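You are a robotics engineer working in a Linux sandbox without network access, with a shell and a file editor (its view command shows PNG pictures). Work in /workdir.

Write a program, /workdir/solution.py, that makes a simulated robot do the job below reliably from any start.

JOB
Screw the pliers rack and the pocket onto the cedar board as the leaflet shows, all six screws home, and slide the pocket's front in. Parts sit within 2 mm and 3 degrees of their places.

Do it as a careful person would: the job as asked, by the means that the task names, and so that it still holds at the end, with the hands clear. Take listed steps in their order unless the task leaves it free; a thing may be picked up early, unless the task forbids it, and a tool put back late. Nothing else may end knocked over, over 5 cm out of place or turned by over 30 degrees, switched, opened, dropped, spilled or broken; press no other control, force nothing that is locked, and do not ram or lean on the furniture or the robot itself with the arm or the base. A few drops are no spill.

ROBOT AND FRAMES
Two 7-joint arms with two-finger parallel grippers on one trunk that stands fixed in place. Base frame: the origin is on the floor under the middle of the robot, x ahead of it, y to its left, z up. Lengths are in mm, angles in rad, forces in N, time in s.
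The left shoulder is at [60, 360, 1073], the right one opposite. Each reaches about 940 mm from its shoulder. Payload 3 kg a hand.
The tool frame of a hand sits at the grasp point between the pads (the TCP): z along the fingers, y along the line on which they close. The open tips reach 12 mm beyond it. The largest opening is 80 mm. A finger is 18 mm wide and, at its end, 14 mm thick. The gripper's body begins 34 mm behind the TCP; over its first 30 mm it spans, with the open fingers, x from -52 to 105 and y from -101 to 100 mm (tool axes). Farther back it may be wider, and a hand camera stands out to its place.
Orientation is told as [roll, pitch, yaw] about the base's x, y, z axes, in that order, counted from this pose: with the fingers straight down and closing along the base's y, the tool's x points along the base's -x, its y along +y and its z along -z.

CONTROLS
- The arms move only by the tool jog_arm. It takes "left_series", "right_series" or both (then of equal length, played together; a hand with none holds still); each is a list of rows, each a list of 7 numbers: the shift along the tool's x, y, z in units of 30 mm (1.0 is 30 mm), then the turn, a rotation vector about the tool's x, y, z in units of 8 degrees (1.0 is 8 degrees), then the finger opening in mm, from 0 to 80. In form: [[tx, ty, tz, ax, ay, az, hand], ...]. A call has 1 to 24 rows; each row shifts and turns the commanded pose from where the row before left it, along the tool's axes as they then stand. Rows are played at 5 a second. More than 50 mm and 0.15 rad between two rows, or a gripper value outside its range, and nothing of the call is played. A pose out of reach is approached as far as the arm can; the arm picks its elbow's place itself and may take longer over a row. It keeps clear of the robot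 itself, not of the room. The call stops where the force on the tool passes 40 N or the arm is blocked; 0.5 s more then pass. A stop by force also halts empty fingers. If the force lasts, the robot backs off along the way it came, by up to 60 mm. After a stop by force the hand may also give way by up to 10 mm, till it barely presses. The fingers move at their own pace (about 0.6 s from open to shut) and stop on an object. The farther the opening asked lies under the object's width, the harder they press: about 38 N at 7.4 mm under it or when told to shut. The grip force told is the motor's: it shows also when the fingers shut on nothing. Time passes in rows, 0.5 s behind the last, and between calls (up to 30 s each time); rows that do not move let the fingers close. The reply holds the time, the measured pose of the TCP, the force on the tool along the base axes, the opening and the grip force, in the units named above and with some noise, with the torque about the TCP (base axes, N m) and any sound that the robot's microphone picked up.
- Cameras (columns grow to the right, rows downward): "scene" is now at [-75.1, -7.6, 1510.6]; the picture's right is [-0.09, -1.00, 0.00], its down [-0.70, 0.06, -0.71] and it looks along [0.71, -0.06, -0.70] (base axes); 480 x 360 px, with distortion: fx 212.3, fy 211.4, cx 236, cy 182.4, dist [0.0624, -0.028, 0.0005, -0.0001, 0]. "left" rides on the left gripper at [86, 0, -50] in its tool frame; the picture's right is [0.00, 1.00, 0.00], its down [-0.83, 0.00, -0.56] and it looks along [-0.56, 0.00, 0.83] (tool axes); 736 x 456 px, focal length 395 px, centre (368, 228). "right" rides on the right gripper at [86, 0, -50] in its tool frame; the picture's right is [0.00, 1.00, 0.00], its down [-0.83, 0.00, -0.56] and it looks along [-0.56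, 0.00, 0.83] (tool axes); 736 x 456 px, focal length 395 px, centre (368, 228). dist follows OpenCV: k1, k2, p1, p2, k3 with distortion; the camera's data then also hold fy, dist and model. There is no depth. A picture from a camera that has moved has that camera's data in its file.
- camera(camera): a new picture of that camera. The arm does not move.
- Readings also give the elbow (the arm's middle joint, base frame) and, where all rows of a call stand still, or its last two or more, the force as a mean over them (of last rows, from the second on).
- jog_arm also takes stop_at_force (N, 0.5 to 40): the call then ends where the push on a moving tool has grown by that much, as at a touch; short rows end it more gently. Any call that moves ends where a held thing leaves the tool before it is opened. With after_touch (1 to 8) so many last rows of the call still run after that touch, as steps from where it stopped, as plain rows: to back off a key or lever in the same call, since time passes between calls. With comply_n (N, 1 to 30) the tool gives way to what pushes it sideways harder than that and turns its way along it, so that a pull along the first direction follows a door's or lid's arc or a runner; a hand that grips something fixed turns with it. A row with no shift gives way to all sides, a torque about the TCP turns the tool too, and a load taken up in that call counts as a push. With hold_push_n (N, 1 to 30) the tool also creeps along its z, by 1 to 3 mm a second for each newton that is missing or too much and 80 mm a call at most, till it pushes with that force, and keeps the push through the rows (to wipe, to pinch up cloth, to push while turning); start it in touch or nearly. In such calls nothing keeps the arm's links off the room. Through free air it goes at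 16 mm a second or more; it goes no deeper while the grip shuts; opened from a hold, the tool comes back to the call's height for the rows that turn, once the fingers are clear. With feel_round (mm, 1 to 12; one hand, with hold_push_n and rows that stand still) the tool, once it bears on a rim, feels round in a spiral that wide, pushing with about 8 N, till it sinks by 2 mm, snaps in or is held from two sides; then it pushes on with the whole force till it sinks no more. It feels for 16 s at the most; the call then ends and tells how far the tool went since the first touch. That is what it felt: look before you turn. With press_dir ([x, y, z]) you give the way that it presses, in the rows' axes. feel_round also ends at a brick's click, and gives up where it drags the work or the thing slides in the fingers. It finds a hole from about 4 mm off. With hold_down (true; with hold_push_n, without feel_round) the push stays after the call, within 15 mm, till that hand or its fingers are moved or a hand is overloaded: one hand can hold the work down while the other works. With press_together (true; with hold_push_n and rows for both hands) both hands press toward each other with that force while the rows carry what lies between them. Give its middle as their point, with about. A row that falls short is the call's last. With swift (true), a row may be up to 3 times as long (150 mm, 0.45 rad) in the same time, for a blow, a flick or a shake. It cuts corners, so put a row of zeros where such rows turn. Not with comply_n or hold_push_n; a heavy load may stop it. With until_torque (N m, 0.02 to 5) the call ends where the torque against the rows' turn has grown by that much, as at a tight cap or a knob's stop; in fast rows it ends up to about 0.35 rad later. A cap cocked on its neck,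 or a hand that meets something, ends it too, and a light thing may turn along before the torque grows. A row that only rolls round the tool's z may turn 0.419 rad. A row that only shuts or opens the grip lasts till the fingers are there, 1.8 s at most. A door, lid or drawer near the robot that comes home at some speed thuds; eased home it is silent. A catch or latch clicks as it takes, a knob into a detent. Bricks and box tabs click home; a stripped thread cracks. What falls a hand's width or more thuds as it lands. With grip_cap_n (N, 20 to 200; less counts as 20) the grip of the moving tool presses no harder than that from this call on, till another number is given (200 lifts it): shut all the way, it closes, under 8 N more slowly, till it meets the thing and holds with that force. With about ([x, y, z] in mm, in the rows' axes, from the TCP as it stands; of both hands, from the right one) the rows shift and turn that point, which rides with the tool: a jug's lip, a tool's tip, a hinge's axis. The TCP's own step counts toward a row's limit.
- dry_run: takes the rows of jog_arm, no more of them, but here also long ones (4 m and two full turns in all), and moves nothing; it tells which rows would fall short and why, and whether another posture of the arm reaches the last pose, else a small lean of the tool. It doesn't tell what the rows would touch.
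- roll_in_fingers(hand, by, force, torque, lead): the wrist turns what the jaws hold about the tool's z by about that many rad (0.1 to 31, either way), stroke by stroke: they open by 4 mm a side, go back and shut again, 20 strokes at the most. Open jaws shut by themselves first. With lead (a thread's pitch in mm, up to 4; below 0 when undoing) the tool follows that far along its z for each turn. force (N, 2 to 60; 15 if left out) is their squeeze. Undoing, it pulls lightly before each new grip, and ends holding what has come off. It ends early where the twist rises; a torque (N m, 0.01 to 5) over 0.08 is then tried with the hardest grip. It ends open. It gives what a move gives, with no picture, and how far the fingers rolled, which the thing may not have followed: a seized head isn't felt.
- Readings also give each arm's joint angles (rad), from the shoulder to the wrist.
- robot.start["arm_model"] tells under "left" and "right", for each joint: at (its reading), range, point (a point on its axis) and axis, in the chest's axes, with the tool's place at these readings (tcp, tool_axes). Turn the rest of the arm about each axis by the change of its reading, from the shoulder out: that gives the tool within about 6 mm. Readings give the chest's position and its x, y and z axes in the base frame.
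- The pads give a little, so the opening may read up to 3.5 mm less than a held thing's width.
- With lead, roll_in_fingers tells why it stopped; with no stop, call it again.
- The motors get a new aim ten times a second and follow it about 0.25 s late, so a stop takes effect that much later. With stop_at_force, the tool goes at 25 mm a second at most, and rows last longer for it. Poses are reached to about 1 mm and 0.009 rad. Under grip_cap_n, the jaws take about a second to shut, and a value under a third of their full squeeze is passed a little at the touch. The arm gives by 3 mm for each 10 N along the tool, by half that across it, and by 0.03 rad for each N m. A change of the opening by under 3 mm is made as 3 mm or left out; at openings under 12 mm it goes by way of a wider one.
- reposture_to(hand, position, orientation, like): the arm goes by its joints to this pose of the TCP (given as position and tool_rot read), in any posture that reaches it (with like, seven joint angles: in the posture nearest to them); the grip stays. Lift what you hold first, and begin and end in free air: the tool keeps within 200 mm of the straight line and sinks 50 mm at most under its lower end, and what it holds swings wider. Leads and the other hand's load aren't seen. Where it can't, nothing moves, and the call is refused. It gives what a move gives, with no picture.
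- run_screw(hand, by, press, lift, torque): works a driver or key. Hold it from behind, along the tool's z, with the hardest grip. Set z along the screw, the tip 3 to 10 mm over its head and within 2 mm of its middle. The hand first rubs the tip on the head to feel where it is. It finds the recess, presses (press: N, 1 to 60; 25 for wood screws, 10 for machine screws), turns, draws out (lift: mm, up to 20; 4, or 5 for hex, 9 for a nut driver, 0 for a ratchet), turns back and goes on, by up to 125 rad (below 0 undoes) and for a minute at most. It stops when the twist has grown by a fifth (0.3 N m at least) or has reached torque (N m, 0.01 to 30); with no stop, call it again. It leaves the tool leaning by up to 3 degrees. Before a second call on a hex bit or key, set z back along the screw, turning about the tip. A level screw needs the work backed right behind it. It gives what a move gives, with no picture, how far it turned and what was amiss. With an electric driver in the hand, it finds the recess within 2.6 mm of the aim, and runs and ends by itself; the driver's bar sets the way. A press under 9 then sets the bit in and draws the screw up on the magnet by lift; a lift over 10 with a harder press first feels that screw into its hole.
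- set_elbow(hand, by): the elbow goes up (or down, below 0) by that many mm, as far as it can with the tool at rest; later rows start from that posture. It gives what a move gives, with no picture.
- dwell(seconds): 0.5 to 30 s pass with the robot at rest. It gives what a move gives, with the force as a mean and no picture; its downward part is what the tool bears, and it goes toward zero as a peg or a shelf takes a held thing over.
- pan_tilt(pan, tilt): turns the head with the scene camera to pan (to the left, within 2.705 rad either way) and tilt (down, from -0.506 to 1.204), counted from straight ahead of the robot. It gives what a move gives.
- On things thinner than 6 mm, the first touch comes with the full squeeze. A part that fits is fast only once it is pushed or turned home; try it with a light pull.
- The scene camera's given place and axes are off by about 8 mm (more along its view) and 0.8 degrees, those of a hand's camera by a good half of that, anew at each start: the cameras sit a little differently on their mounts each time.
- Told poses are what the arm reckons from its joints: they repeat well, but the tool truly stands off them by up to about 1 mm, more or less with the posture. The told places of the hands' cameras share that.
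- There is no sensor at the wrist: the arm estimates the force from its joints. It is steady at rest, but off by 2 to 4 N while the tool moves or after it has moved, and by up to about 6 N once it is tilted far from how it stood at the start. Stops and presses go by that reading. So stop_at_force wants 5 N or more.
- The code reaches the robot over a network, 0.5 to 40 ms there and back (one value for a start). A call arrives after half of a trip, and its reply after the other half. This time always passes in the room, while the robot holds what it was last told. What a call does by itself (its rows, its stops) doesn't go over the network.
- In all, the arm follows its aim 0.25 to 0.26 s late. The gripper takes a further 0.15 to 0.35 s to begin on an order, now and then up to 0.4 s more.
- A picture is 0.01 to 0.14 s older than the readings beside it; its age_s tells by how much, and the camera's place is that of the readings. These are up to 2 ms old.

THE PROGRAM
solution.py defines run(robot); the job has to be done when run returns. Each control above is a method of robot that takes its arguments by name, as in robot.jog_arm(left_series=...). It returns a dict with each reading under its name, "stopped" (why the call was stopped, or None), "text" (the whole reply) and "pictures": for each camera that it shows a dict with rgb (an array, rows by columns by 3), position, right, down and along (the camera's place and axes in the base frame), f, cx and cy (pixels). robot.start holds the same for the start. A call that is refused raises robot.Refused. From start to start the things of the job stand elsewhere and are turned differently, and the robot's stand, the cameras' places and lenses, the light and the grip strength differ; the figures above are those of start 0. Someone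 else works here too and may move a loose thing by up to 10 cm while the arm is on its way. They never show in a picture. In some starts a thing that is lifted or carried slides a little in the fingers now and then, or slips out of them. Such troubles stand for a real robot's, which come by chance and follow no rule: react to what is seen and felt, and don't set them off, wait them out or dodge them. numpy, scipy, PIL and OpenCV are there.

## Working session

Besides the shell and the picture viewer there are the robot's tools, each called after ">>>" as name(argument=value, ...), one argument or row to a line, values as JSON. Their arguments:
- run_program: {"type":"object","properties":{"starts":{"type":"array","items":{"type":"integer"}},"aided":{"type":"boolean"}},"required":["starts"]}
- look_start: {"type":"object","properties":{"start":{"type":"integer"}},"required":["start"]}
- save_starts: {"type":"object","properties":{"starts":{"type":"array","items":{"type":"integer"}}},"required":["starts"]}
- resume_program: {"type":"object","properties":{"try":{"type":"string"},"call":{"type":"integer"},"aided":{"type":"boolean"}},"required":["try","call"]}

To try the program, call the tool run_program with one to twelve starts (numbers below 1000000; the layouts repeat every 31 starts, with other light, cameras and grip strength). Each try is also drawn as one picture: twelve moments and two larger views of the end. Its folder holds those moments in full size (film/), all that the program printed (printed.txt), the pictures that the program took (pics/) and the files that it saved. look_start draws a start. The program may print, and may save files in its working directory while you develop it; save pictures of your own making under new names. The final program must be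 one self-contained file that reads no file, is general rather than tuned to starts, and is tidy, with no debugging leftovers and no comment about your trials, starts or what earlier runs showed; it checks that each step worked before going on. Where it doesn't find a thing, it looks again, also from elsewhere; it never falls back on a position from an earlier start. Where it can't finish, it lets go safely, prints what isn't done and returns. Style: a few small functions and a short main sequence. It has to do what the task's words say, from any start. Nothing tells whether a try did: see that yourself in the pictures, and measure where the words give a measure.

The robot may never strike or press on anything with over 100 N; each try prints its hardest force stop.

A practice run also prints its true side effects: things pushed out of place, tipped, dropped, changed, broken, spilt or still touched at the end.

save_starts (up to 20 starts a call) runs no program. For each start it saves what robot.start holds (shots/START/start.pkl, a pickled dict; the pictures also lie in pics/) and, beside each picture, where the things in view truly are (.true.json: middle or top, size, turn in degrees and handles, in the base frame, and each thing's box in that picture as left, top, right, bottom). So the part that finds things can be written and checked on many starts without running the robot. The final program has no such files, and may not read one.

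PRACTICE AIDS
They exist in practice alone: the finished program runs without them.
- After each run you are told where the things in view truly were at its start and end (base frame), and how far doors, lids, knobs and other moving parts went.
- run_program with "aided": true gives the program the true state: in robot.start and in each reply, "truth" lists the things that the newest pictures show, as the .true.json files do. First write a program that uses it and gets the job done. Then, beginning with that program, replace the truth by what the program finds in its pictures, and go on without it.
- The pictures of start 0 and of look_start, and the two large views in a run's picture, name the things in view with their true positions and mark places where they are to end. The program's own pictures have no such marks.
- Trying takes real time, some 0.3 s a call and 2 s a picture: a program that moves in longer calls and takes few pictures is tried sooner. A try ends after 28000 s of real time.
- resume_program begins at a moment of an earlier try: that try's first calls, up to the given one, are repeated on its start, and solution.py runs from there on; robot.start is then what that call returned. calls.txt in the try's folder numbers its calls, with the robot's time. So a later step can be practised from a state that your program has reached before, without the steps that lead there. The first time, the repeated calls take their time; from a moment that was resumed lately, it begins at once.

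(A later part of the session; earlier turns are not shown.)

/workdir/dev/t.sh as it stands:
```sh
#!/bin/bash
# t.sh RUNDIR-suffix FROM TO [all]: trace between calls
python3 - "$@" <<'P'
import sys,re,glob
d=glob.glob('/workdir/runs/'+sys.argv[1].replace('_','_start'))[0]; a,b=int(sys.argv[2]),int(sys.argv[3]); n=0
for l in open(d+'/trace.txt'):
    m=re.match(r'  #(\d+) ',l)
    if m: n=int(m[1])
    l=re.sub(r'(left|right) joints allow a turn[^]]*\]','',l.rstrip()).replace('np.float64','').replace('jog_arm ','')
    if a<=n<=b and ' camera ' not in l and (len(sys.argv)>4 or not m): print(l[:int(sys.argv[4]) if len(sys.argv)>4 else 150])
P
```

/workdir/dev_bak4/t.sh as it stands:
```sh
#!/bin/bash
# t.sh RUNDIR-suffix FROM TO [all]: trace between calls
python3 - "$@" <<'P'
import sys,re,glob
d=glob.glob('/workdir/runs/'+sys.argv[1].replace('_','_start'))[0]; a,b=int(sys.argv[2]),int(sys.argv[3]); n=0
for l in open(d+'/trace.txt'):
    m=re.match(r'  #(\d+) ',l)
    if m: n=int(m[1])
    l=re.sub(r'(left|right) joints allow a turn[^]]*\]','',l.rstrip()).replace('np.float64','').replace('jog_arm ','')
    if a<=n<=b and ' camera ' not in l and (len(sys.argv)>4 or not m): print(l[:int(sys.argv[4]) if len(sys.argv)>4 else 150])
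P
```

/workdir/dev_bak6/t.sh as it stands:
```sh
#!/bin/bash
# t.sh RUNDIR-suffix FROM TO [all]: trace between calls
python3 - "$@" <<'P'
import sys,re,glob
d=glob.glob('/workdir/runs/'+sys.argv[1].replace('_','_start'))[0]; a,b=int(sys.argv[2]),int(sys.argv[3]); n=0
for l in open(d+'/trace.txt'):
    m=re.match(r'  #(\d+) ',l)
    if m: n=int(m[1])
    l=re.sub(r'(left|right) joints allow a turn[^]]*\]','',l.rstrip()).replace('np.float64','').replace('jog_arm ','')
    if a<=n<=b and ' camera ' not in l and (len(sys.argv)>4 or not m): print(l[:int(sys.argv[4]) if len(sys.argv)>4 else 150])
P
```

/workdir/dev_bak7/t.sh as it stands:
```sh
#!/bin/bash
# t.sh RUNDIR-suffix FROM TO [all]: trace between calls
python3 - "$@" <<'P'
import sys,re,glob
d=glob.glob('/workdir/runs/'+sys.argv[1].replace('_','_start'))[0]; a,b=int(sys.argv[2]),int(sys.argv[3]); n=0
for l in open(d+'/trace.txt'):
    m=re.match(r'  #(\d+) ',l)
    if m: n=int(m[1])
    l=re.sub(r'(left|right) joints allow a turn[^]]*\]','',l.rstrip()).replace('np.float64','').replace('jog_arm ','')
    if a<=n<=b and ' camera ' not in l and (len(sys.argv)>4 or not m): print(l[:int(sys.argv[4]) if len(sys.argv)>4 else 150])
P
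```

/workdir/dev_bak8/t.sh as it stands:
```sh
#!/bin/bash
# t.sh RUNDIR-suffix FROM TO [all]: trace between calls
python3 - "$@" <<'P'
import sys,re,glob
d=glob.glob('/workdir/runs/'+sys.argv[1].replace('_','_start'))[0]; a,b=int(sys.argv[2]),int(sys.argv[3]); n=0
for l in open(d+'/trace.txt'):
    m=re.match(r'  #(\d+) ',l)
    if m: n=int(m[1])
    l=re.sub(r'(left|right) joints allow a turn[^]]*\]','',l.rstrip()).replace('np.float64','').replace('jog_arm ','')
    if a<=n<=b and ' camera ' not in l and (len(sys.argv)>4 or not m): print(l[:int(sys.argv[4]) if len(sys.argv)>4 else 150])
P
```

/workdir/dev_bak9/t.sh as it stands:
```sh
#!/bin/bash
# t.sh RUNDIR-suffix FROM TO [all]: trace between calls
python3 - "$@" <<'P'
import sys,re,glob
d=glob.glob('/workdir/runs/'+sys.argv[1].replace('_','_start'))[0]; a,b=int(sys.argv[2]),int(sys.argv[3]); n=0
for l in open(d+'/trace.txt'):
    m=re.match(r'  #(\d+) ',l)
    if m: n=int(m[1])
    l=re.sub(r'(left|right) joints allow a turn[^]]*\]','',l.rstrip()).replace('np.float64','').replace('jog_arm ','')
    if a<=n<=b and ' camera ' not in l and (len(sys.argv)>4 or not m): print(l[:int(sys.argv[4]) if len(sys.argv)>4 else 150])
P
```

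>>> run_program(
  starts=[186,189,191,193,194,195,196,197,198,201],
)

```text
start 186: the program ran to its end; ended at 852 s after 526 calls; force stops 0; side effects: none; picture: runs/053_start186/film.png
truly, at the start (base frame, mm): cedar board middle [776.0, -88.0, 749.0], turned -78.0 degrees; walnut spacer middle [646.0, 144.0, 750.0], turned -168.0 degrees; walnut spacer middle [652.0, 246.0, 750.0], turned -154.0 degrees; pliers bar middle [597.0, -123.0, 747.0], turned -110.0 degrees; grooved cherry block middle [914.0, 144.0, 750.0], turned 165.0 degrees; grooved cherry block middle [764.0, 198.0, 750.0], turned 14.0 degrees; pocket front middle [833.0, 323.0, 750.0], turned -112.0 degrees; wood screw middle [745.0, -325.0, 761.0], turned -78.0 degrees; wood screw middle [751.0, -355.0, 761.0], turned -78.0 degrees; wood screw middle [757.0, -384.0, 761.0], turned -78.0 degrees; wood screw middle [774.0, -319.0, 761.0], turned -78.0 degrees; wood screw middle [780.0, -348.0, 761.0], turned -78.0 degrees; wood screw middle [786.0, -378.0, 761.0], turned -78.0 degrees; screw stand middle [765.0, -352.0, 754.0], turned -78.0 degrees; electric cross screwdriver middle [900.0, -391.0, 899.0], turned -95.0 degrees; way bar (green end pushed in: it drives in; red: o middle [896.0, -391.0, 848.0], slid to 5.0 (shut -5.0, open 5.0)
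truly, at the end (base frame, mm): cedar board middle [640.0, 17.0, 749.0], turned -78.0 degrees; walnut spacer middle [639.0, 22.0, 766.0], turned -168.0 degrees; walnut spacer middle [611.0, 160.0, 766.0], turned -168.0 degrees; pliers bar middle [605.0, 87.0, 783.0], turned -78.0 degrees; grooved cherry block middle [654.0, -47.0, 766.0], turned -169.0 degrees; grooved cherry block middle [670.0, -126.0, 766.0], turned 11.0 degrees; pocket front middle [666.0, -85.0, 775.0], turned -78.0 degrees; wood screw middle [653.0, -47.0, 760.0], turned 166.0 degrees; wood screw middle [659.0, 26.0, 760.0], turned 152.0 degrees; wood screw middle [619.0, 18.0, 774.0], turned -68.0 degrees; wood screw middle [670.0, -126.0, 760.0], turned 116.0 degrees; electric cross screwdriver middle [899.0, -391.0, 899.0], turned -95.0 degrees; screw stand middle [759.0, -352.0, 754.0], turned -79.0 degrees; cross screwdriver middle [894.0, -474.0, 841.0], turned -95.0 degrees; way bar (green end pushed in: it drives in; red: o middle [895.0, -391.0, 848.0], slid to 5.0 (shut -5.0, open 5.0); electric cross screwdriver shaft middle [901.0, -391.0, 795.0], turned to -15714.0 degrees (shut 0.0, open 360.0)
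truly, parts that move: way bar (green end pushed in: it drives in; red: o slides from -5 (shut) to 5 (open) mm: 5 at the start, 5 to 5 on the way, 5 at the end; electric cross screwdriver shaft turns from 0 (shut) to 360 (open) degrees: 0 at the start, -15714 to 0 on the way, -15714 at the end
Trying to fetch the front: stopped in row 5 (left hand): the held thing left the tool.

start 189: the program ran to its end; ended at 529 s after 334 calls; force stops 0; side effects: none; picture: runs/053_start189/film.png
truly, at the start (base frame, mm): cedar board middle [785.0, -80.0, 749.0], turned -95.0 degrees; walnut spacer middle [641.0, 41.0, 750.0], turned -167.0 degrees; walnut spacer middle [679.0, 185.0, 750.0], turned 152.0 degrees; pliers bar middle [594.0, -93.0, 747.0], turned -119.0 degrees; grooved cherry block middle [771.0, 159.0, 750.0], turned 159.0 degrees; grooved cherry block middle [745.0, 256.0, 750.0], turned -14.0 degrees; pocket front middle [666.0, 336.0, 750.0], turned 164.0 degrees; wood screw middle [687.0, -326.0, 761.0], turned -91.0 degrees; wood screw middle [686.0, -356.0, 761.0], turned -91.0 degrees; wood screw middle [686.0, -386.0, 761.0], turned -91.0 degrees; wood screw middle [717.0, -326.0, 761.0], turned -91.0 degrees; wood screw middle [716.0, -356.0, 761.0], turned -91.0 degrees; wood screw middle [716.0, -386.0, 761.0], turned -91.0 degrees; screw stand middle [701.0, -356.0, 754.0], turned -91.0 degrees; electric cross screwdriver middle [899.0, -369.0, 899.0], turned -97.0 degrees
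truly, at the end (base frame, mm): cedar board middle [673.0, 0.0, 749.0], turned -98.0 degrees; walnut spacer middle [693.0, 144.0, 766.0], turned 172.0 degrees; walnut spacer middle [674.0, 5.0, 766.0], turned 172.0 degrees; pliers bar middle [664.0, 77.0, 783.0], turned -98.0 degrees; grooved cherry block middle [640.0, 239.0, 750.0], turned 180.0 degrees; grooved cherry block middle [745.0, 256.0, 750.0], turned -14.0 degrees; pocket front middle [666.0, 336.0, 750.0], turned 164.0 degrees; wood screw middle [712.0, 140.0, 760.0], turned -37.0 degrees; wood screw middle [675.0, -390.0, 761.0], turned -76.0 degrees; wood screw middle [705.0, -390.0, 761.0], turned -93.0 degrees; screw stand middle [691.0, -360.0, 754.0], turned -91.0 degrees; electric cross screwdriver shaft middle [629.0, -240.0, 761.0], turned to -10249.9 degrees (shut 0.0, open 360.0); way bar (green end pushed in: it drives in; red: o middle [682.0, -247.0, 766.0], slid to -5.0 (shut -5.0, open 5.0); cross screwdriver middle [889.0, -452.0, 841.0], turned -97.0 degrees; electric cross screwdriver middle [732.0, -254.0, 761.0], turned 82.0 degrees
truly, parts that move: way bar (green end pushed in: it drives in; red: o slides from -5 (shut) to 5 (open) mm: 5 at the start, -5 to 5 on the way, -5 at the end; electric cross screwdriver shaft turns from 0 (shut) to 360 (open) degrees: 0 at the start, -10249.9 to 0 on the way, -10249.9 at the end
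Trying to place the left block: stopped in row 13 (right hand): the held thing left the tool.
Trying to get ready: the driver cannot be taken up again.
Not done: place the left block

start 191: the program ran to its end; ended at 742 s after 467 calls; force stops 0; side effects: none; picture: runs/053_start191/film.png
truly, at the start (base frame, mm): cedar board middle [765.0, -72.0, 749.0], turned -92.0 degrees; walnut spacer middle [611.0, 148.0, 750.0], turned 164.0 degrees; walnut spacer middle [685.0, 261.0, 750.0], turned 166.0 degrees; pliers bar middle [641.0, -93.0, 747.0], turned -83.0 degrees; grooved cherry block middle [888.0, 138.0, 750.0], turned 160.0 degrees; grooved cherry block middle [736.0, 188.0, 750.0], turned 39.0 degrees; pocket front middle [791.0, 333.0, 750.0], turned -45.0 degrees; wood screw middle [588.0, -250.0, 761.0], turned -84.0 degrees; wood screw middle [591.0, -280.0, 761.0], turned -84.0 degrees; wood screw middle [594.0, -310.0, 761.0], turned -84.0 degrees; wood screw middle [618.0, -247.0, 761.0], turned -84.0 degrees; wood screw middle [621.0, -277.0, 761.0], turned -84.0 degrees; wood screw middle [624.0, -307.0, 761.0], turned -84.0 degrees; electric cross screwdriver middle [752.0, -381.0, 899.0], turned -72.0 degrees; screw stand middle [606.0, -279.0, 754.0], turned -84.0 degrees; way bar (green end pushed in: it drives in; red: o middle [747.0, -383.0, 848.0], slid to 5.0 (shut -5.0, open 5.0)
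truly, at the end (base frame, mm): cedar board middle [669.0, 9.0, 749.0], turned -95.0 degrees; walnut spacer middle [669.0, 14.0, 766.0], turned 175.0 degrees; walnut spacer middle [683.0, 154.0, 766.0], turned 174.0 degrees; pliers bar middle [656.0, 86.0, 783.0], turned -96.0 degrees; grooved cherry block middle [662.0, -56.0, 766.0], turned 174.0 degrees; grooved cherry block middle [655.0, -136.0, 766.0], turned -7.0 degrees; pocket front middle [664.0, -97.0, 775.0], turned -95.0 degrees; wood screw middle [662.0, -56.0, 760.0], turned 130.0 degrees; wood screw middle [655.0, -136.0, 760.0], turned 173.0 degrees; electric cross screwdriver middle [750.0, -382.0, 899.0], turned -72.0 degrees; way bar (green end pushed in: it drives in; red: o middle [746.0, -383.0, 848.0], slid to 5.0 (shut -5.0, open 5.0); cross screwdriver middle [778.0, -461.0, 841.0], turned -72.0 degrees; tool block middle [766.0, -421.0, 775.0], turned -72.0 degrees; screw stand middle [601.0, -278.0, 754.0], turned -84.0 degrees
truly, parts that move: way bar (green end pushed in: it drives in; red: o slides from -5 (shut) to 5 (open) mm: 5 at the start, 5 to 5 on the way, 5 at the end; electric cross screwdriver shaft turns from 0 (shut) to 360 (open) degrees: 0 at the start, -14420 to 0 on the way, -14420 at the end

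start 193: the program ran to its end; ended at 779 s after 478 calls; force stops 0; side effects: none; picture: runs/053_start193/film.png
truly, at the start (base frame, mm): cedar board middle [800.0, -36.0, 749.0], turned -107.0 degrees; walnut spacer middle [576.0, 98.0, 750.0], turned -143.0 degrees; walnut spacer middle [598.0, 196.0, 750.0], turned 167.0 degrees; pliers bar middle [598.0, -123.0, 747.0], turned -103.0 degrees; grooved cherry block middle [780.0, 196.0, 750.0], turned 173.0 degrees; grooved cherry block middle [873.0, 194.0, 750.0], turned -13.0 degrees; pocket front middle [857.0, 365.0, 750.0], turned 123.0 degrees; wood screw middle [702.0, -342.0, 761.0], turned -105.0 degrees; wood screw middle [694.0, -371.0, 761.0], turned -105.0 degrees; wood screw middle [687.0, -400.0, 761.0], turned -105.0 degrees; wood screw middle [731.0, -350.0, 761.0], turned -105.0 degrees; wood screw middle [723.0, -379.0, 761.0], turned -105.0 degrees; wood screw middle [716.0, -408.0, 761.0], turned -105.0 degrees; screw stand middle [708.0, -375.0, 754.0], turned -105.0 degrees
truly, at the end (base frame, mm): 
truly, parts that move: way bar (green end pushed in: it drives in; red: o slides from -5 (shut) to 5 (open) mm: 5 at the start, 5 to 5 on the way, 5 at the end; electric cross screwdriver shaft turns from 0 (shut) to 360 (open) degrees: 0 at the start, -14859.6 to 0 on the way, -14859.6 at the end

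start 194: the program ran to its end; ended at 779 s after 482 calls; force stops 0; side effects: none; picture: runs/053_start194/film.png
truly, at the start (base frame, mm): cedar board middle [760.0, 52.0, 749.0], turned -84.0 degrees; walnut spacer middle [575.0, 286.0, 750.0], turned 172.0 degrees; walnut spacer middle [719.0, 288.0, 750.0], turned 164.0 degrees; pliers bar middle [608.0, 34.0, 747.0], turned -85.0 degrees; grooved cherry block middle [865.0, 307.0, 750.0], turned 153.0 degrees; grooved cherry block middle [784.0, 368.0, 750.0], turned 19.0 degrees; pocket front middle [720.0, 452.0, 750.0], turned -179.0 degrees; wood screw middle [609.0, -206.0, 761.0], turned -65.0 degrees; wood screw middle [621.0, -233.0, 761.0], turned -65.0 degrees; wood screw middle [634.0, -260.0, 761.0], turned -65.0 degrees; wood screw middle [636.0, -193.0, 761.0], turned -65.0 degrees; wood screw middle [649.0, -220.0, 761.0], turned -65.0 degrees; wood screw middle [661.0, -248.0, 761.0], turned -65.0 degrees; electric cross screwdriver middle [796.0, -241.0, 899.0], turned -98.0 degrees; way bar (green end pushed in: it drives in; red: o middle [791.0, -241.0, 848.0], slid to 5.0 (shut -5.0, open 5.0); cross screwdriver middle [785.0, -324.0, 841.0], turned -98.0 degrees
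truly, at the end (base frame, mm): cedar board middle [673.0, 42.0, 749.0], turned -86.0 degrees; walnut spacer middle [672.0, 47.0, 766.0], turned -177.0 degrees; walnut spacer middle [664.0, 186.0, 766.0], turned -176.0 degrees; pliers bar middle [648.0, 115.0, 783.0], turned 94.0 degrees; grooved cherry block middle [676.0, -25.0, 766.0], turned -177.0 degrees; grooved cherry block middle [682.0, -104.0, 766.0], turned 2.0 degrees; pocket front middle [684.0, -64.0, 775.0], turned -86.0 degrees; wood screw middle [677.0, -24.0, 760.0], turned -155.0 degrees; wood screw middle [692.0, 48.0, 760.0], turned 57.0 degrees; wood screw middle [681.0, -104.0, 760.0], turned -154.0 degrees; cross screwdriver middle [785.0, -324.0, 841.0], turned -98.0 degrees; electric cross screwdriver middle [794.0, -242.0, 899.0], turned -98.0 degrees; way bar (green end pushed in: it drives in; red: o middle [790.0, -241.0, 848.0], slid to 5.0 (shut -5.0, open 5.0); screw stand middle [630.0, -229.0, 754.0], turned -65.0 degrees; tool block middle [791.0, -284.0, 775.0], turned -98.0 degrees; electric cross screwdriver shaft middle [796.0, -242.0, 795.0], turned to -14045.0 degrees (shut 0.0, open 360.0)
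truly, parts that move: way bar (green end pushed in: it drives in; red: o slides from -5 (shut) to 5 (open) mm: 5 at the start, 5 to 5 on the way, 5 at the end; electric cross screwdriver shaft turns from 0 (shut) to 360 (open) degrees: 0 at the start, -14045 to 0 on the way, -14045 at the end
Trying to place the bar: stopped in row 6 (left hand): the held thing left the tool.

start 195: the program ran to its end; ended at 931 s after 581 calls; force stops 0; side effects: none; picture: runs/053_start195/film.png
truly, at the start (base frame, mm): cedar board middle [839.0, -46.0, 749.0], turned -90.0 degrees; walnut spacer middle [727.0, 211.0, 750.0], turned 172.0 degrees; walnut spacer middle [633.0, 189.0, 750.0], turned -149.0 degrees; pliers bar middle [652.0, -31.0, 747.0], turned -92.0 degrees; grooved cherry block middle [848.0, 201.0, 750.0], turned -167.0 degrees; grooved cherry block middle [848.0, 259.0, 750.0], turned 2.0 degrees; pocket front middle [823.0, 360.0, 750.0], turned 68.0 degrees; wood screw middle [669.0, -216.0, 761.0], turned -121.0 degrees; wood screw middle [653.0, -241.0, 761.0], turned -121.0 degrees; wood screw middle [638.0, -267.0, 761.0], turned -121.0 degrees; wood screw middle [694.0, -231.0, 761.0], turned -121.0 degrees; wood screw middle [679.0, -257.0, 761.0], turned -121.0 degrees; wood screw middle [663.0, -283.0, 761.0], turned -121.0 degrees; screw stand middle [666.0, -249.0, 754.0], turned -121.0 degrees; electric cross screwdriver middle [917.0, -309.0, 899.0], turned -80.0 degrees
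truly, at the end (base frame, mm): cedar board middle [670.0, 31.0, 749.0], turned -91.0 degrees; walnut spacer middle [672.0, 176.0, 766.0], turned 179.0 degrees; walnut spacer middle [670.0, 36.0, 766.0], turned 179.0 degrees; pliers bar middle [651.0, 106.0, 783.0], turned -91.0 degrees; grooved cherry block middle [669.0, -35.0, 766.0], turned 178.0 degrees; grooved cherry block middle [668.0, -115.0, 766.0], turned -2.0 degrees; pocket front middle [673.0, -75.0, 775.0], turned -91.0 degrees; wood screw middle [669.0, -35.0, 760.0], turned 92.0 degrees; wood screw middle [668.0, -115.0, 760.0], turned 166.0 degrees; screw stand middle [661.0, -250.0, 754.0], turned -120.0 degrees; electric cross screwdriver middle [916.0, -310.0, 899.0], turned -80.0 degrees; cross screwdriver middle [932.0, -391.0, 841.0], turned -80.0 degrees; way bar (green end pushed in: it drives in; red: o middle [912.0, -310.0, 848.0], slid to 5.0 (shut -5.0, open 5.0)
truly, parts that move: way bar (green end pushed in: it drives in; red: o slides from -5 (shut) to 5 (open) mm: 5 at the start, 5 to 5 on the way, 5 at the end; electric cross screwdriver shaft turns from 0 (shut) to 360 (open) degrees: 0 at the start, -14387.6 to 0 on the way, -14387.6 at the end
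Trying to get ready: the spacer is not where it should be.
Trying to place the left block: stopped in row 6 (left hand): the held thing left the tool.

start 196: the program ran to its end; ended at 942 s after 568 calls; force stops 0; side effects: none; picture: runs/053_start196/film.png
truly, at the start (base frame, mm): cedar board middle [853.0, -41.0, 749.0], turned -91.0 degrees; walnut spacer middle [682.0, 147.0, 750.0], turned -170.0 degrees; walnut spacer middle [664.0, 279.0, 750.0], turned 172.0 degrees; pliers bar middle [686.0, 21.0, 747.0], turned -119.0 degrees; grooved cherry block middle [852.0, 213.0, 750.0], turned 156.0 degrees; grooved cherry block middle [835.0, 307.0, 750.0], turned 20.0 degrees; pocket front middle [669.0, 364.0, 750.0], turned -103.0 degrees; wood screw middle [628.0, -248.0, 761.0], turned -99.0 degrees; wood screw middle [623.0, -278.0, 761.0], turned -99.0 degrees; wood screw middle [618.0, -307.0, 761.0], turned -99.0 degrees; wood screw middle [658.0, -253.0, 761.0], turned -99.0 degrees; wood screw middle [653.0, -282.0, 761.0], turned -99.0 degrees; wood screw middle [648.0, -312.0, 761.0], turned -99.0 degrees; screw stand middle [638.0, -280.0, 754.0], turned -99.0 degrees; electric cross screwdriver middle [808.0, -367.0, 899.0], turned -75.0 degrees; way bar (green end pushed in: it drives in; red: o middle [803.0, -368.0, 848.0], slid to 5.0 (shut -5.0, open 5.0)
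truly, at the end (base frame, mm): 
truly, parts that move: way bar (green end pushed in: it drives in; red: o slides from -5 (shut) to 5 (open) mm: 5 at the start, 5 to 5 on the way, 5 at the end; electric cross screwdriver shaft turns from 0 (shut) to 360 (open) degrees: 0 at the start, -14409.8 to 0 on the way, -14409.8 at the end
Trying to place the right spacer: the spacer is not where it should be.
Trying to place the left block: stopped in row 8 (left hand): the held thing left the tool.

start 197: the program ran to its end; ended at 830 s after 514 calls; force stops 1, the hardest at 57 N; side effects: none; picture: runs/053_start197/film.png
truly, at the start (base frame, mm): cedar board middle [783.0, -7.0, 749.0], turned -89.0 degrees; walnut spacer middle [598.0, 252.0, 750.0], turned -149.0 degrees; walnut spacer middle [648.0, 356.0, 750.0], turned 155.0 degrees; pliers bar middle [590.0, -28.0, 747.0], turned -104.0 degrees; grooved cherry block middle [682.0, 220.0, 750.0], turned 170.0 degrees; grooved cherry block middle [808.0, 285.0, 750.0], turned 32.0 degrees; pocket front middle [850.0, 447.0, 750.0], turned -90.0 degrees; wood screw middle [648.0, -298.0, 761.0], turned -50.0 degrees; wood screw middle [668.0, -321.0, 761.0], turned -50.0 degrees; wood screw middle [687.0, -344.0, 761.0], turned -50.0 degrees; wood screw middle [672.0, -279.0, 761.0], turned -50.0 degrees; wood screw middle [691.0, -302.0, 761.0], turned -50.0 degrees; wood screw middle [710.0, -325.0, 761.0], turned -50.0 degrees; electric cross screwdriver middle [833.0, -317.0, 899.0], turned -101.0 degrees; cross screwdriver middle [818.0, -400.0, 841.0], turned -101.0 degrees; way bar (green end pushed in: it drives in; red: o middle [828.0, -316.0, 848.0], slid to 5.0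 (shut -5.0, open 5.0)
truly, at the end (base frame, mm): cedar board middle [673.0, 28.0, 749.0], turned -90.0 degrees; walnut spacer middle [674.0, 33.0, 766.0], turned 179.0 degrees; walnut spacer middle [674.0, 173.0, 766.0], turned 179.0 degrees; pliers bar middle [654.0, 103.0, 783.0], turned 90.0 degrees; grooved cherry block middle [673.0, -38.0, 766.0], turned 179.0 degrees; grooved cherry block middle [673.0, -118.0, 766.0], turned -1.0 degrees; pocket front middle [678.0, -78.0, 775.0], turned -90.0 degrees; wood screw middle [673.0, -38.0, 760.0], turned -150.0 degrees; wood screw middle [693.0, 33.0, 760.0], turned -100.0 degrees; wood screw middle [673.0, -118.0, 760.0], turned -167.0 degrees; cross screwdriver middle [818.0, -400.0, 841.0], turned -101.0 degrees; electric cross screwdriver middle [832.0, -317.0, 899.0], turned -101.0 degrees; screw stand middle [676.0, -313.0, 754.0], turned -50.0 degrees; way bar (green end pushed in: it drives in; red: o middle [828.0, -316.0, 848.0], slid to 5.0 (shut -5.0, open 5.0); tool block middle [826.0, -359.0, 775.0], turned -101.0 degrees; electric cross screwdriver shaft middle [834.0, -317.0, 795.0], turned to -14305.4 degrees (shut 0.0, open 360.0)
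truly, parts that move: way bar (green end pushed in: it drives in; red: o slides from -5 (shut) to 5 (open) mm: 5 at the start, 5 to 5 on the way, 5 at the end; electric cross screwdriver shaft turns from 0 (shut) to 360 (open) degrees: 0 at the start, -14305.4 to 0 on the way, -14305.4 at the end
Trying to get ready: the pliers bar is not where it should be.

start 198: the program ran to its end; ended at 817 s after 511 calls; force stops 0; side effects: none; picture: runs/053_start198/film.png
truly, at the start (base frame, mm): cedar board middle [781.0, -18.0, 749.0], turned -86.0 degrees; walnut spacer middle [609.0, 132.0, 750.0], turned 162.0 degrees; walnut spacer middle [677.0, 228.0, 750.0], turned 156.0 degrees; pliers bar middle [605.0, -103.0, 747.0], turned -80.0 degrees; grooved cherry block middle [779.0, 212.0, 750.0], turned -179.0 degrees; grooved cherry block middle [869.0, 238.0, 750.0], turned -12.0 degrees; pocket front middle [760.0, 375.0, 750.0], turned 75.0 degrees; wood screw middle [705.0, -297.0, 761.0], turned -95.0 degrees; wood screw middle [702.0, -327.0, 761.0], turned -95.0 degrees; wood screw middle [699.0, -357.0, 761.0], turned -95.0 degrees; wood screw middle [734.0, -300.0, 761.0], turned -95.0 degrees; wood screw middle [732.0, -330.0, 761.0], turned -95.0 degrees; wood screw middle [729.0, -360.0, 761.0], turned -95.0 degrees; electric cross screwdriver middle [820.0, -347.0, 899.0], turned -98.0 degrees; screw stand middle [716.0, -328.0, 754.0], turned -95.0 degrees; way bar (green end pushed in: it drives in; red: o middle [816.0, -346.0, 848.0], slid to 5.0 (shut -5.0, open 5.0)
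truly, at the end (base frame, mm): cedar board middle [666.0, 40.0, 749.0], turned -86.0 degrees; walnut spacer middle [666.0, 45.0, 766.0], turned -177.0 degrees; walnut spacer middle [657.0, 185.0, 766.0], turned -177.0 degrees; pliers bar middle [642.0, 113.0, 783.0], turned 93.0 degrees; grooved cherry block middle [671.0, -26.0, 766.0], turned -177.0 degrees; grooved cherry block middle [676.0, -106.0, 766.0], turned 3.0 degrees; pocket front middle [678.0, -66.0, 775.0], turned -86.0 degrees; wood screw middle [670.0, -26.0, 760.0], turned 86.0 degrees; wood screw middle [676.0, -106.0, 760.0], turned 167.0 degrees; electric cross screwdriver middle [819.0, -347.0, 899.0], turned -98.0 degrees; cross screwdriver middle [810.0, -430.0, 841.0], turned -98.0 degrees; way bar (green end pushed in: it drives in; red: o middle [815.0, -347.0, 848.0], slid to 5.0 (shut -5.0, open 5.0); screw stand middle [704.0, -329.0, 754.0], turned -93.0 degrees; electric cross screwdriver shaft middle [821.0, -348.0, 795.0], turned to -14081.0 degrees (shut 0.0, open 360.0); tool block middle [815.0, -389.0, 775.0], turned -98.0 degrees
truly, parts that move: way bar (green end pushed in: it drives in; red: o slides from -5 (shut) to 5 (open) mm: 5 at the start, 5 to 5 on the way, 5 at the end; electric cross screwdriver shaft turns from 0 (shut) to 360 (open) degrees: 0 at the start, -14081 to 0 on the way, -14081 at the end

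start 201: the program ran to its end; ended at 931 s after 551 calls; force stops 0; side effects: none; picture: runs/053_start201/film.png
truly, at the start (base frame, mm): cedar board middle [805.0, -51.0, 749.0], turned -106.0 degrees; walnut spacer middle [611.0, 97.0, 750.0], turned 166.0 degrees; walnut spacer middle [606.0, 200.0, 750.0], turned -180.0 degrees; pliers bar middle [643.0, -45.0, 747.0], turned -78.0 degrees; grooved cherry block middle [715.0, 176.0, 750.0], turned -177.0 degrees; grooved cherry block middle [730.0, 249.0, 750.0], turned -16.0 degrees; pocket front middle [786.0, 367.0, 750.0], turned -113.0 degrees; wood screw middle [576.0, -241.0, 761.0], turned -68.0 degrees; wood screw middle [587.0, -269.0, 761.0], turned -68.0 degrees; wood screw middle [598.0, -297.0, 761.0], turned -68.0 degrees; wood screw middle [603.0, -230.0, 761.0], turned -68.0 degrees; wood screw middle [615.0, -258.0, 761.0], turned -68.0 degrees; wood screw middle [626.0, -286.0, 761.0], turned -68.0 degrees; electric cross screwdriver middle [829.0, -348.0, 899.0], turned -116.0 degrees; cross screwdriver middle [793.0, -423.0, 841.0], turned -116.0 degrees; screw stand middle [600.0, -264.0, 754.0], turned -68.0 degrees
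truly, at the end (base frame, mm): cedar board middle [674.0, -10.0, 749.0], turned -102.0 degrees; walnut spacer middle [675.0, -5.0, 766.0], turned 168.0 degrees; walnut spacer middle [704.0, 132.0, 766.0], turned 168.0 degrees; pliers bar middle [670.0, 68.0, 783.0], turned -102.0 degrees; grooved cherry block middle [661.0, -75.0, 766.0], turned 167.0 degrees; grooved cherry block middle [645.0, -153.0, 766.0], turned -13.0 degrees; pocket front middle [658.0, -115.0, 775.0], turned -102.0 degrees; wood screw middle [661.0, -75.0, 760.0], turned 130.0 degrees; wood screw middle [695.0, -9.0, 760.0], turned 140.0 degrees; wood screw middle [656.0, -1.0, 774.0], turned 132.0 degrees; wood screw middle [645.0, -153.0, 760.0], turned 132.0 degrees; cross screwdriver middle [793.0, -423.0, 841.0], turned -116.0 degrees; electric cross screwdriver middle [831.0, -348.0, 899.0], turned -116.0 degrees; way bar (green end pushed in: it drives in; red: o middle [826.0, -346.0, 848.0], slid to 5.0 (shut -5.0, open 5.0); screw stand middle [598.0, -264.0, 754.0], turned -67.0 degrees; tool block middle [811.0, -386.0, 775.0], turned -116.0 degrees
truly, parts that move: way bar (green end pushed in: it drives in; red: o slides from -5 (shut) to 5 (open) mm: 5 at the start, 5 to 5 on the way, 5 at the end; electric cross screwdriver shaft turns from 0 (shut) to 360 (open) degrees: 0 at the start, -14114.9 to 0 on the way, -14114.9 at the end
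Trying to get ready: the looks of the left camera do not agree.
Trying to place the left spacer: the spacer is not where it should be.
```

```bash
cd /workdir; grep "^driver\|^bias\|PRINT" runs/053_start189/trace.txt | cut -c1-120; n=$(grep "left the tool" runs/053_start189/trace.txt | head -1 | grep -o "#[0-9]*" | tr -d '#'); dev/t.sh 053_189 $((n-5)) $n 330; echo; n=$(grep "passed its limit" runs/053_start197/trace.txt | head -1 | grep -o "#[0-9]*" | tr -d '#'); dev/t.sh 053_197 $((n-6)) $((n+3)) 250; grep calib runs/053_start201/trace.txt
```

```text
driver in holder 0.3 [-0.4, 0.7, 0.0, -0.0, 0.0, 0.0] 1.0
bias [-0.2, 0.0, 0.3, 0.0, 0.0, 0.0] [0.6, 0.4, -0.0, -0.0, -0.2, 0.18]
driver [1.1, 0.0, -0.6, -0.0, -0.31, 0.02] tip in tool [57.43, -0.99, 188.27]
driver [-0.2, 0.6, -0.1, 0.0, 0.04, 0.16] tip in tool [57.6, -0.43, 188.3]
driver [0.3, 0.1, -0.4, -0.0, -0.07, 0.03] tip in tool [57.47, -0.37, 188.76]
driver [-0.4, 0.4, -0.1, 0.0, 0.1, 0.11] tip in tool [57.85, 0.03, 188.7]
driver [0.2, -0.2, -0.0, 0.0, -0.06, -0.05] tip in tool [57.64, -0.15, 188.77]
driver [0.0, -0.1, -0.0, 0.0, -0.0, -0.03] tip in tool [57.63, -0.21, 188.78]
driver [0.0, -0.0, -0.0, 0.0, -0.01, 0.01] tip in tool [57.6, -0.23, 188.83]
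driver [-0.6, 0.3, -0.3, 0.0, 0.16, 0.08] tip in tool [58.22, 0.05, 188.92]
driver [0.1, -0.1, 0.0, 0.0, -0.03, -0.04] tip in tool [58.12, -0.08, 188.95]
driver [-0.1, -0.1, -0.0, -0.0, 0.02, -0.03] tip in tool [58.19, -0.18, 188.94]
driver [0.5, -0.1, -0.3, 0.0, -0.14, -0.02] tip in tool [57.79, -0.28, 189.34]
driver [0.3, 0.0, -0.1, 0.0, -0.09, -0.0] tip in tool [57.5, -0.25, 189.5]
driver [-0.3, 0.0, 0.2, 0.0, 0.09, 0.01] tip in tool [57.77, -0.21, 189.21]
driver [-0.1, 0.0, 0.0, 0.0, 0.02, 0.01] tip in tool [57.82, -0.2, 189.17]
driver [0.3, -0.1, -0.2, 0.0, -0.08, -0.02] tip in tool [57.61, -0.27, 189.44]
driver [-0.6, 0.3, -0.1, 0.0, 0.17, 0.08] tip in tool [58.23, 0.01, 189.36]
driver [-0.0, -0.0, -0.0, -0.0, 0.01, -0.0] tip in tool [58.26, -0.0, 189.37]
driver [-0.3, -0.1, -0.0, -0.0, 0.09, -0.03] tip in tool [58.58, -0.11, 189.28]
PRINT Trying to place the left block: stopped in row 13 (right hand): the held thing left the tool.
PRINT Trying to get ready: the driver cannot be taken up again.
PRINT Not done: place the left block
  #320 {'right': 6, 'hold_push_n': 29, 'press_dir': [0.31, 0.0, 0.95]} t=509.7 | [670.3, 144.3, 984.3] [-0.002, -0.318, 0.707] F[0.9, -0.2, 25.3] T[-0.02, 0.3, 0.45] o41.9 g29.8 J[0.5, 0.7, 0.2, 1.4, -0.2, 0.8, 0.1] 
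   driving 29 [ 0.2  1.5 -3.8] 0
screwed [-0.48]
  #321 {'right': 5} t=511.2 | [673.2, 146.7, 984.5] [-0.002, -0.298, 0.696] F[0.2, -2.2, 13.9] T[-0.06, 0.49, 0.13] o41.9 g29.7 J[0.5, 0.7, 0.2, 1.3, -0.2, 0.8, 0.1] 
  #322 {'right': 6} t=513.0 | [673.0, 145.9, 1029.6] [-0.002, -0.295, 0.686] F[1.6, -1.2, -2.8] T[0.08, 0.28, -0.33] o41.9 g29.5 J[0.5, 0.7, 0.2, 1.3, -0.2, 0.9, 0.1] 
  #323 {'right': 7} t=514.9 | [698.2, -8.1, 1041.0] [-0.002, -0.302, 0.688] F[2.1, 0.3, -3.2] T[-0.07, 0.26, -0.09] o41.9 g29.9 J[0.3, 0.4, 0.2, 1.6, -0.1, 0.8, -0.2] 
driver [-0.3, -0.1, -0.0, -0.0, 0.09, -0.03] tip in tool [58.58, -0.11, 189.28]
confirm board [673.0, -1.2, 739.8, -97.84] [0.82 0.   0.9  0.82]
confirm pliers bar [663.9, 75.9, 775.8, -97.97] [0.28 0.   0.91 0.95]
moved [-0.3  0.1 -0.2] local [-75.1, -19.5, 36.0, -0.13, 0.0, 0.0]
STATE 324
=== STEP place the left block
  #325 {'right': 15} t=518.1 | [570.6, -416.8, 1077.8] [0.002, -0.021, 0.054] F[2.5, 0.7, 0.8] T[-0.09, 0.47, -0.11] o17.9 g0.0 J[-0.1, -0.1, -0.0, 2.2, 0.0, 1.0, -0.2]  heard: thud stopped in row 13 (right hand): the held thing left the tool; the commanded pose is now the measured one
PRINT Trying to place the left block: stopped in row 13 (right hand): the held thing left the tool.
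STATE 325
=== STEP get ready

  #341 {'left': 4} t=547.2 | [680.4, -36.6, 774.6] [-0.019, 0.092, 0.007] F[-3.3, 2.2, 18.9] T[0.42, 0.21, -0.09] o25.4 g40.1 J[0.5, 1.0, 0.1, 1.2, -0.0, 1.0, 0.6] 
   settle [-0.57  0.47 -3.15] 0.56
  #342 {'left': 4} t=548.5 | [680.4, -36.7, 774.4] [-0.019, 0.091, 0.007] F[-1.6, 1.8, 20.6] T[0.44, 0.23, -0.09] o25.4 g40.1 J[0.5, 1.0, 0.1, 1.2, -0.0, 1.0, 0.6] 
   settle [-0.58  0.57 -2.95] 0.56
  #343 {'left': 4} t=549.9 | [680.4, -36.8, 774.3] [-0.019, 0.087, 0.011] F[-2.0, 0.7, 22.5] T[0.43, 0.2, -0.1] o25.4 g39.9 J[0.5, 1.0, 0.1, 1.2, -0.0, 0.9, 0.6] 
   settle [-0.62  0.69 -2.83] 0.78
  #344 {'left': 4} t=551.2 | [680.4, -36.8, 774.2] [-0.019, 0.094, 0.007] F[-2.3, 1.7, 26.6] T[0.42, -0.06, -0.16] o25.4 g39.7 J[0.5, 1.0, 0.1, 1.2, -0.0, 1.0, 0.6] 
   settle [-0.54  0.67 -2.76] 0.56
  #345 {'left': 4} t=552.5 | [680.6, -36.9, 773.8] [-0.021, 0.094, 0.007] F[-3.4, 2.7, 29.8] T[0.36, -0.04, -0.11] o25.4 g39.7 J[0.5, 1.0, 0.1, 1.2, -0.0, 1.0, 0.6] 
   settle [-0.74  0.8  -2.36] 0.57
  #346 {'left': 4} t=553.8 | [680.6, -36.9, 773.7] [-0.024, 0.094, 0.007] F[-1.3, 0.7, 31.0] T[0.39, -0.08, -0.16] o25.4 g40.0 J[0.5, 1.0, 0.1, 1.2, -0.0, 1.0, 0.6] 
   settle [-0.74  0.83 -2.26] 0.59
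  #347 {'left': 5, 'stop_at_force': 20} t=555.0 | [680.8, -36.8, 772.3] [-0.021, 0.094, 0.009] F[0.4, 0.6, 2.0] T[0.12, 0.12, 0.04] o25.7 g39.9 J[0.5, 1.0, 0.1, 1.2, -0.0, 1.0, 0.6]  stops so far: 1, the hardest at 57 N stopped in row 4 (left hand): 
  #348 {'left': 3, 'hold_push_n': 7, 'press_dir': [-0.09, 0.02, 1.0]} t=556.1 | [681.6, -37.1, 772.3] [-0.021, 0.09, 0.009] F[0.7, 0.8, 5.5] T[0.09, 0.39, 0.02] o25.7 g40.2 J[0.5, 1.0, 0.1, 1.2, -0.0, 1.0, 0.6]  stops so far: 1, the hardest at 57 N
proud 6.89 ((2.36750108913944), (7.138107066472344))
  #349 {'left': 3, 'hold_push_n': 10, 'press_dir': [-0.09, 0.02, 1.0], 'feel_round': 2.5} t=572.9 | [679.4, -39.4, 772.0] [-0.026, 0.094, 0.002] F[-0.2, -4.9, 8.7] T[0.36, 0.21, 0.07] o25.7 g39.9 J[0.5, 1.0, 0.1, 1.2, -0.0, 0.9, 0.6]  the left tool w
felt ((3.5270494935280676), (6.8029699588121275))
  #350 {'left': 3} t=575.0 | [679.4, -39.6, 772.2] [-0.024, 0.094, 0.002] F[1.1, -1.4, 0.5] T[0.34, 0.05, 0.03] o35.6 g0.2 J[0.5, 1.0, 0.1, 1.2, -0.0, 1.0, 0.6]  stops so far: 1, the hardest at 57 N
calib right 20 [0.23, -2.02, 2.45, -0.29, 0.44, -1.63, -1.65, 1.82, -0.58, -3.03] [0.06 0.11 0.16]
calib left 17 [-5.01, 1.69, -6.44, -2.19, 3.07, -0.42, 2.06, 1.1, 0.84, 4.39] [0.13 0.68 0.76]
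calib right 20 [-0.2, -2.17, 2.39, -0.99, 0.78, -1.78, -0.32, -0.23, -0.38, 1.06] [0.07 0.15 0.25]
calib left 17 [-4.63, 1.35, -6.73, -1.6, 2.29, -0.51, 2.6, 0.53, 1.05, 2.96] [0.18 0.61 0.75]
```

```bash
cd /workdir; dev/t.sh 053_197 326 340 170; dev/t.sh 053_197 350 366 | cut -c1-130; cd dev; python3 lk.py 053_197 333 334 335 336 337 338 352 353
```

```text
confirm grooved block [807.0, 286.0, 740.0, -148.76] [2.2  0.   0.98 0.73]
  #327 {'left': 14} t=527.6 | [795.9, 242.3, 852.5] [0.003, -0.15, 1.243] F[1.0, 0.2, 0.2] T[-0.02, 0.19, 0.02] o33.2 g0.0 J[0.4, 0.9, -0.3, 1.3, 0.1, 0.9, 1.4] 
confirm grooved block [807.1, 284.3, 740.0, -148.38] [1.72 0.01 0.94 0.82]
marks grooved block [[3.8, 3.8], [4.2, 4.2]] [[0.31, 0.0], [0.0, 0.0]]
  #329 {'left': 13} t=531.1 | [675.2, 259.7, 803.2] [-0.002, 0.002, -0.01] F[-0.1, -0.6, 0.2] T[0.13, 0.05, -0.01] o50.2 g0.0 J[0.1, 0.6, 0.0, 1.9, -0.0, 0.6, 0.2] 
confirm grooved block [675.2, 261.0, 740.0, -0.84] [1.2  0.   0.93 0.43]
ends 0.99
  #331 {'left': 4} t=532.5 | [675.2, 260.7, 783.3] [-0.002, 0.0, -0.01] F[-0.7, -0.1, 0.3] T[0.05, 0.06, -0.02] o50.2 g0.1 J[0.1, 0.7, 0.0, 1.9, -0.0, 0.6, 0.2] 
   settle [ 0.03  0.28 -0.3 ] 0.19
  #332 {'left': 4} t=533.9 | [675.1, 261.3, 763.5] [-0.002, 0.002, -0.019] F[-0.1, -0.1, 0.5] T[0.13, 0.02, -0.07] o50.2 g0.1 J[0.1, 0.7, 0.0, 1.9, -0.0, 0.5, 0.2] 
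  #333 {'left': 4, 'stop_at_force': 15} t=535.2 | [675.6, 261.0, 757.7] [0.007, 0.002, -0.019] F[0.6, 0.3, 0.3] T[0.08, 0.12, -0.07] o50.2 g0.0 J[0.1, 0.7, 0.0, 1.9, -0.0
  #334 {'left': 5} t=537.1 | [675.6, 260.8, 758.1] [0.007, 0.002, -0.019] F[0.4, 0.0, 0.0] T[0.03, 0.05, -0.13] o25.4 g40.2 J[0.1, 0.7, 0.0, 1.9, -0.0, 0.5, 0.2] 
grasp [-0.7, 1.5, 0.0, -0.42, 0.0, 0.0] [-1.1, 1.5, -0.1, -0.16, -0.06, -0.37] 0.5
  #336 {'left': 6} t=538.8 | [675.0, 261.2, 797.9] [0.007, 0.002, -0.019] F[0.8, -0.5, -1.6] T[0.13, 0.0, -0.05] o25.4 g39.9 J[0.1, 0.6, 0.0, 1.9, -0.0, 0.6, 0.2] 
  #337 {'left': 15} t=542.4 | [666.6, -6.2, 816.2] [-0.005, -0.005, 0.013] F[0.5, 0.6, -1.4] T[-0.12, 0.02, 0.11] o25.4 g40.0 J[0.5, 0.8, 0.1, 1.5, -0.1, 0.8, 0.6] 
hold grooved block [-3.6, 0.6, 6.8, 0.4, -5.77, 1.17] 0.09 0.45
confirm board [674.8, 30.3, 738.6, -89.66] [2.47 0.01 0.86 0.54]
  #339 {'left': 7} t=544.6 | [681.3, -36.3, 777.7] [-0.021, 0.087, 0.005] F[-2.3, 2.6, 10.6] T[0.1, -0.24, 0.0] o25.4 g39.6 J[0.5, 1.0, 0.1, 1.2, -0.0, 1.0, 0.6] 
   settle [-1.52  0.19 -6.23] 0.46
  #340 {'left': 4} t=545.9 | [680.3, -36.4, 774.7] [-0.023, 0.089, 0.005] F[-3.3, 2.0, 15.3] T[0.36, -0.07, -0.03] o25.4 g40.2 J[0.5, 1.0, 0.1, 1.2, -0.0, 0.9, 0.6] 
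   settle [-0.5   0.31 -3.24] 0.47
confirm board [677.4, 27.4, 738.9, -89.35] [3.94 0.01 0.86 0.51]
ends 0.98
mounted grooved block [0.3, 0.2, -0.4, -0.06, -0.04, -0.15] [0.43 0.47 0.89]
STATE 352
=== STEP drive a screw of the left block
driver [0.8, -0.0, 0.0, -0.0, -0.22, -0.0] tip in tool [60.15, 0.24, 187.74]
confirm screw stand [676.9, -312.2, 740.0, -49.2] [0.25 0.   0.99 0.71]
heads [[0.01, 0.8], [0.01, 0.78], [0.01, 0.82], [0.01, 0.78], [0.8, 0.21], [0.78, 0.23]]
   settle [-0.03 -0.87  0.33] 0.0
   settle [-0.43  0.13 -0.57] 0.0
   settle [-0.03  0.23  0.33] 0.0
   aimed [-0.   0.2 -2.7]
   pressed [ 1.6 -0.1  3.1]
driver [-0.0, 0.1, -0.0, 0.0, 0.0, 0.02] tip in tool [60.16, 0.29, 187.76]
confirm screw stand [676.4, -312.2, 740.0, -49.67] [0.51 0.01 0.97 0.73]
heads [[0.01, 0.84], [0.01, 0.82], [0.02, 0.86], [0.01, 0.82], [0.02, 0.87], [0.9, 0.09]]
driver [-0.0, -0.2, 0.0, 0.0, 0.0, -0.03] tip in tool [60.16, 0.14, 187.72]
confirm board [676.9, 26.4, 740.7, -89.0] [2.07 0.01 0.94 0.77]
confirm grooved block [678.2, -39.5, 756.7, 1.01] [0.19 0.   0.91 0.63]
place [0.2, 0.1, 0.0, 0.02, 0.0, 0.0]
335 s/378_left.png ['grasp [-0.7, 1.5, 0.0, -0.42, 0.0, 0.0] [-1.1, 1.5, -0.1, -0.16, -0.06, -0.37] 0.5']
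338 s/381_left.png ['hold grooved block [-3.6, 0.6, 6.8, 0.4, -5.77, 1.17] 0.09 0.45', 'confirm board [674.8, 30.3, 738.6, -89.66] [2.47 0.01 0.86 0.54] ']
352 s/397_left.png ['confirm board [677.4, 27.4, 738.9, -89.35] [3.94 0.01 0.86 0.51] ', 'ends 0.98']
```

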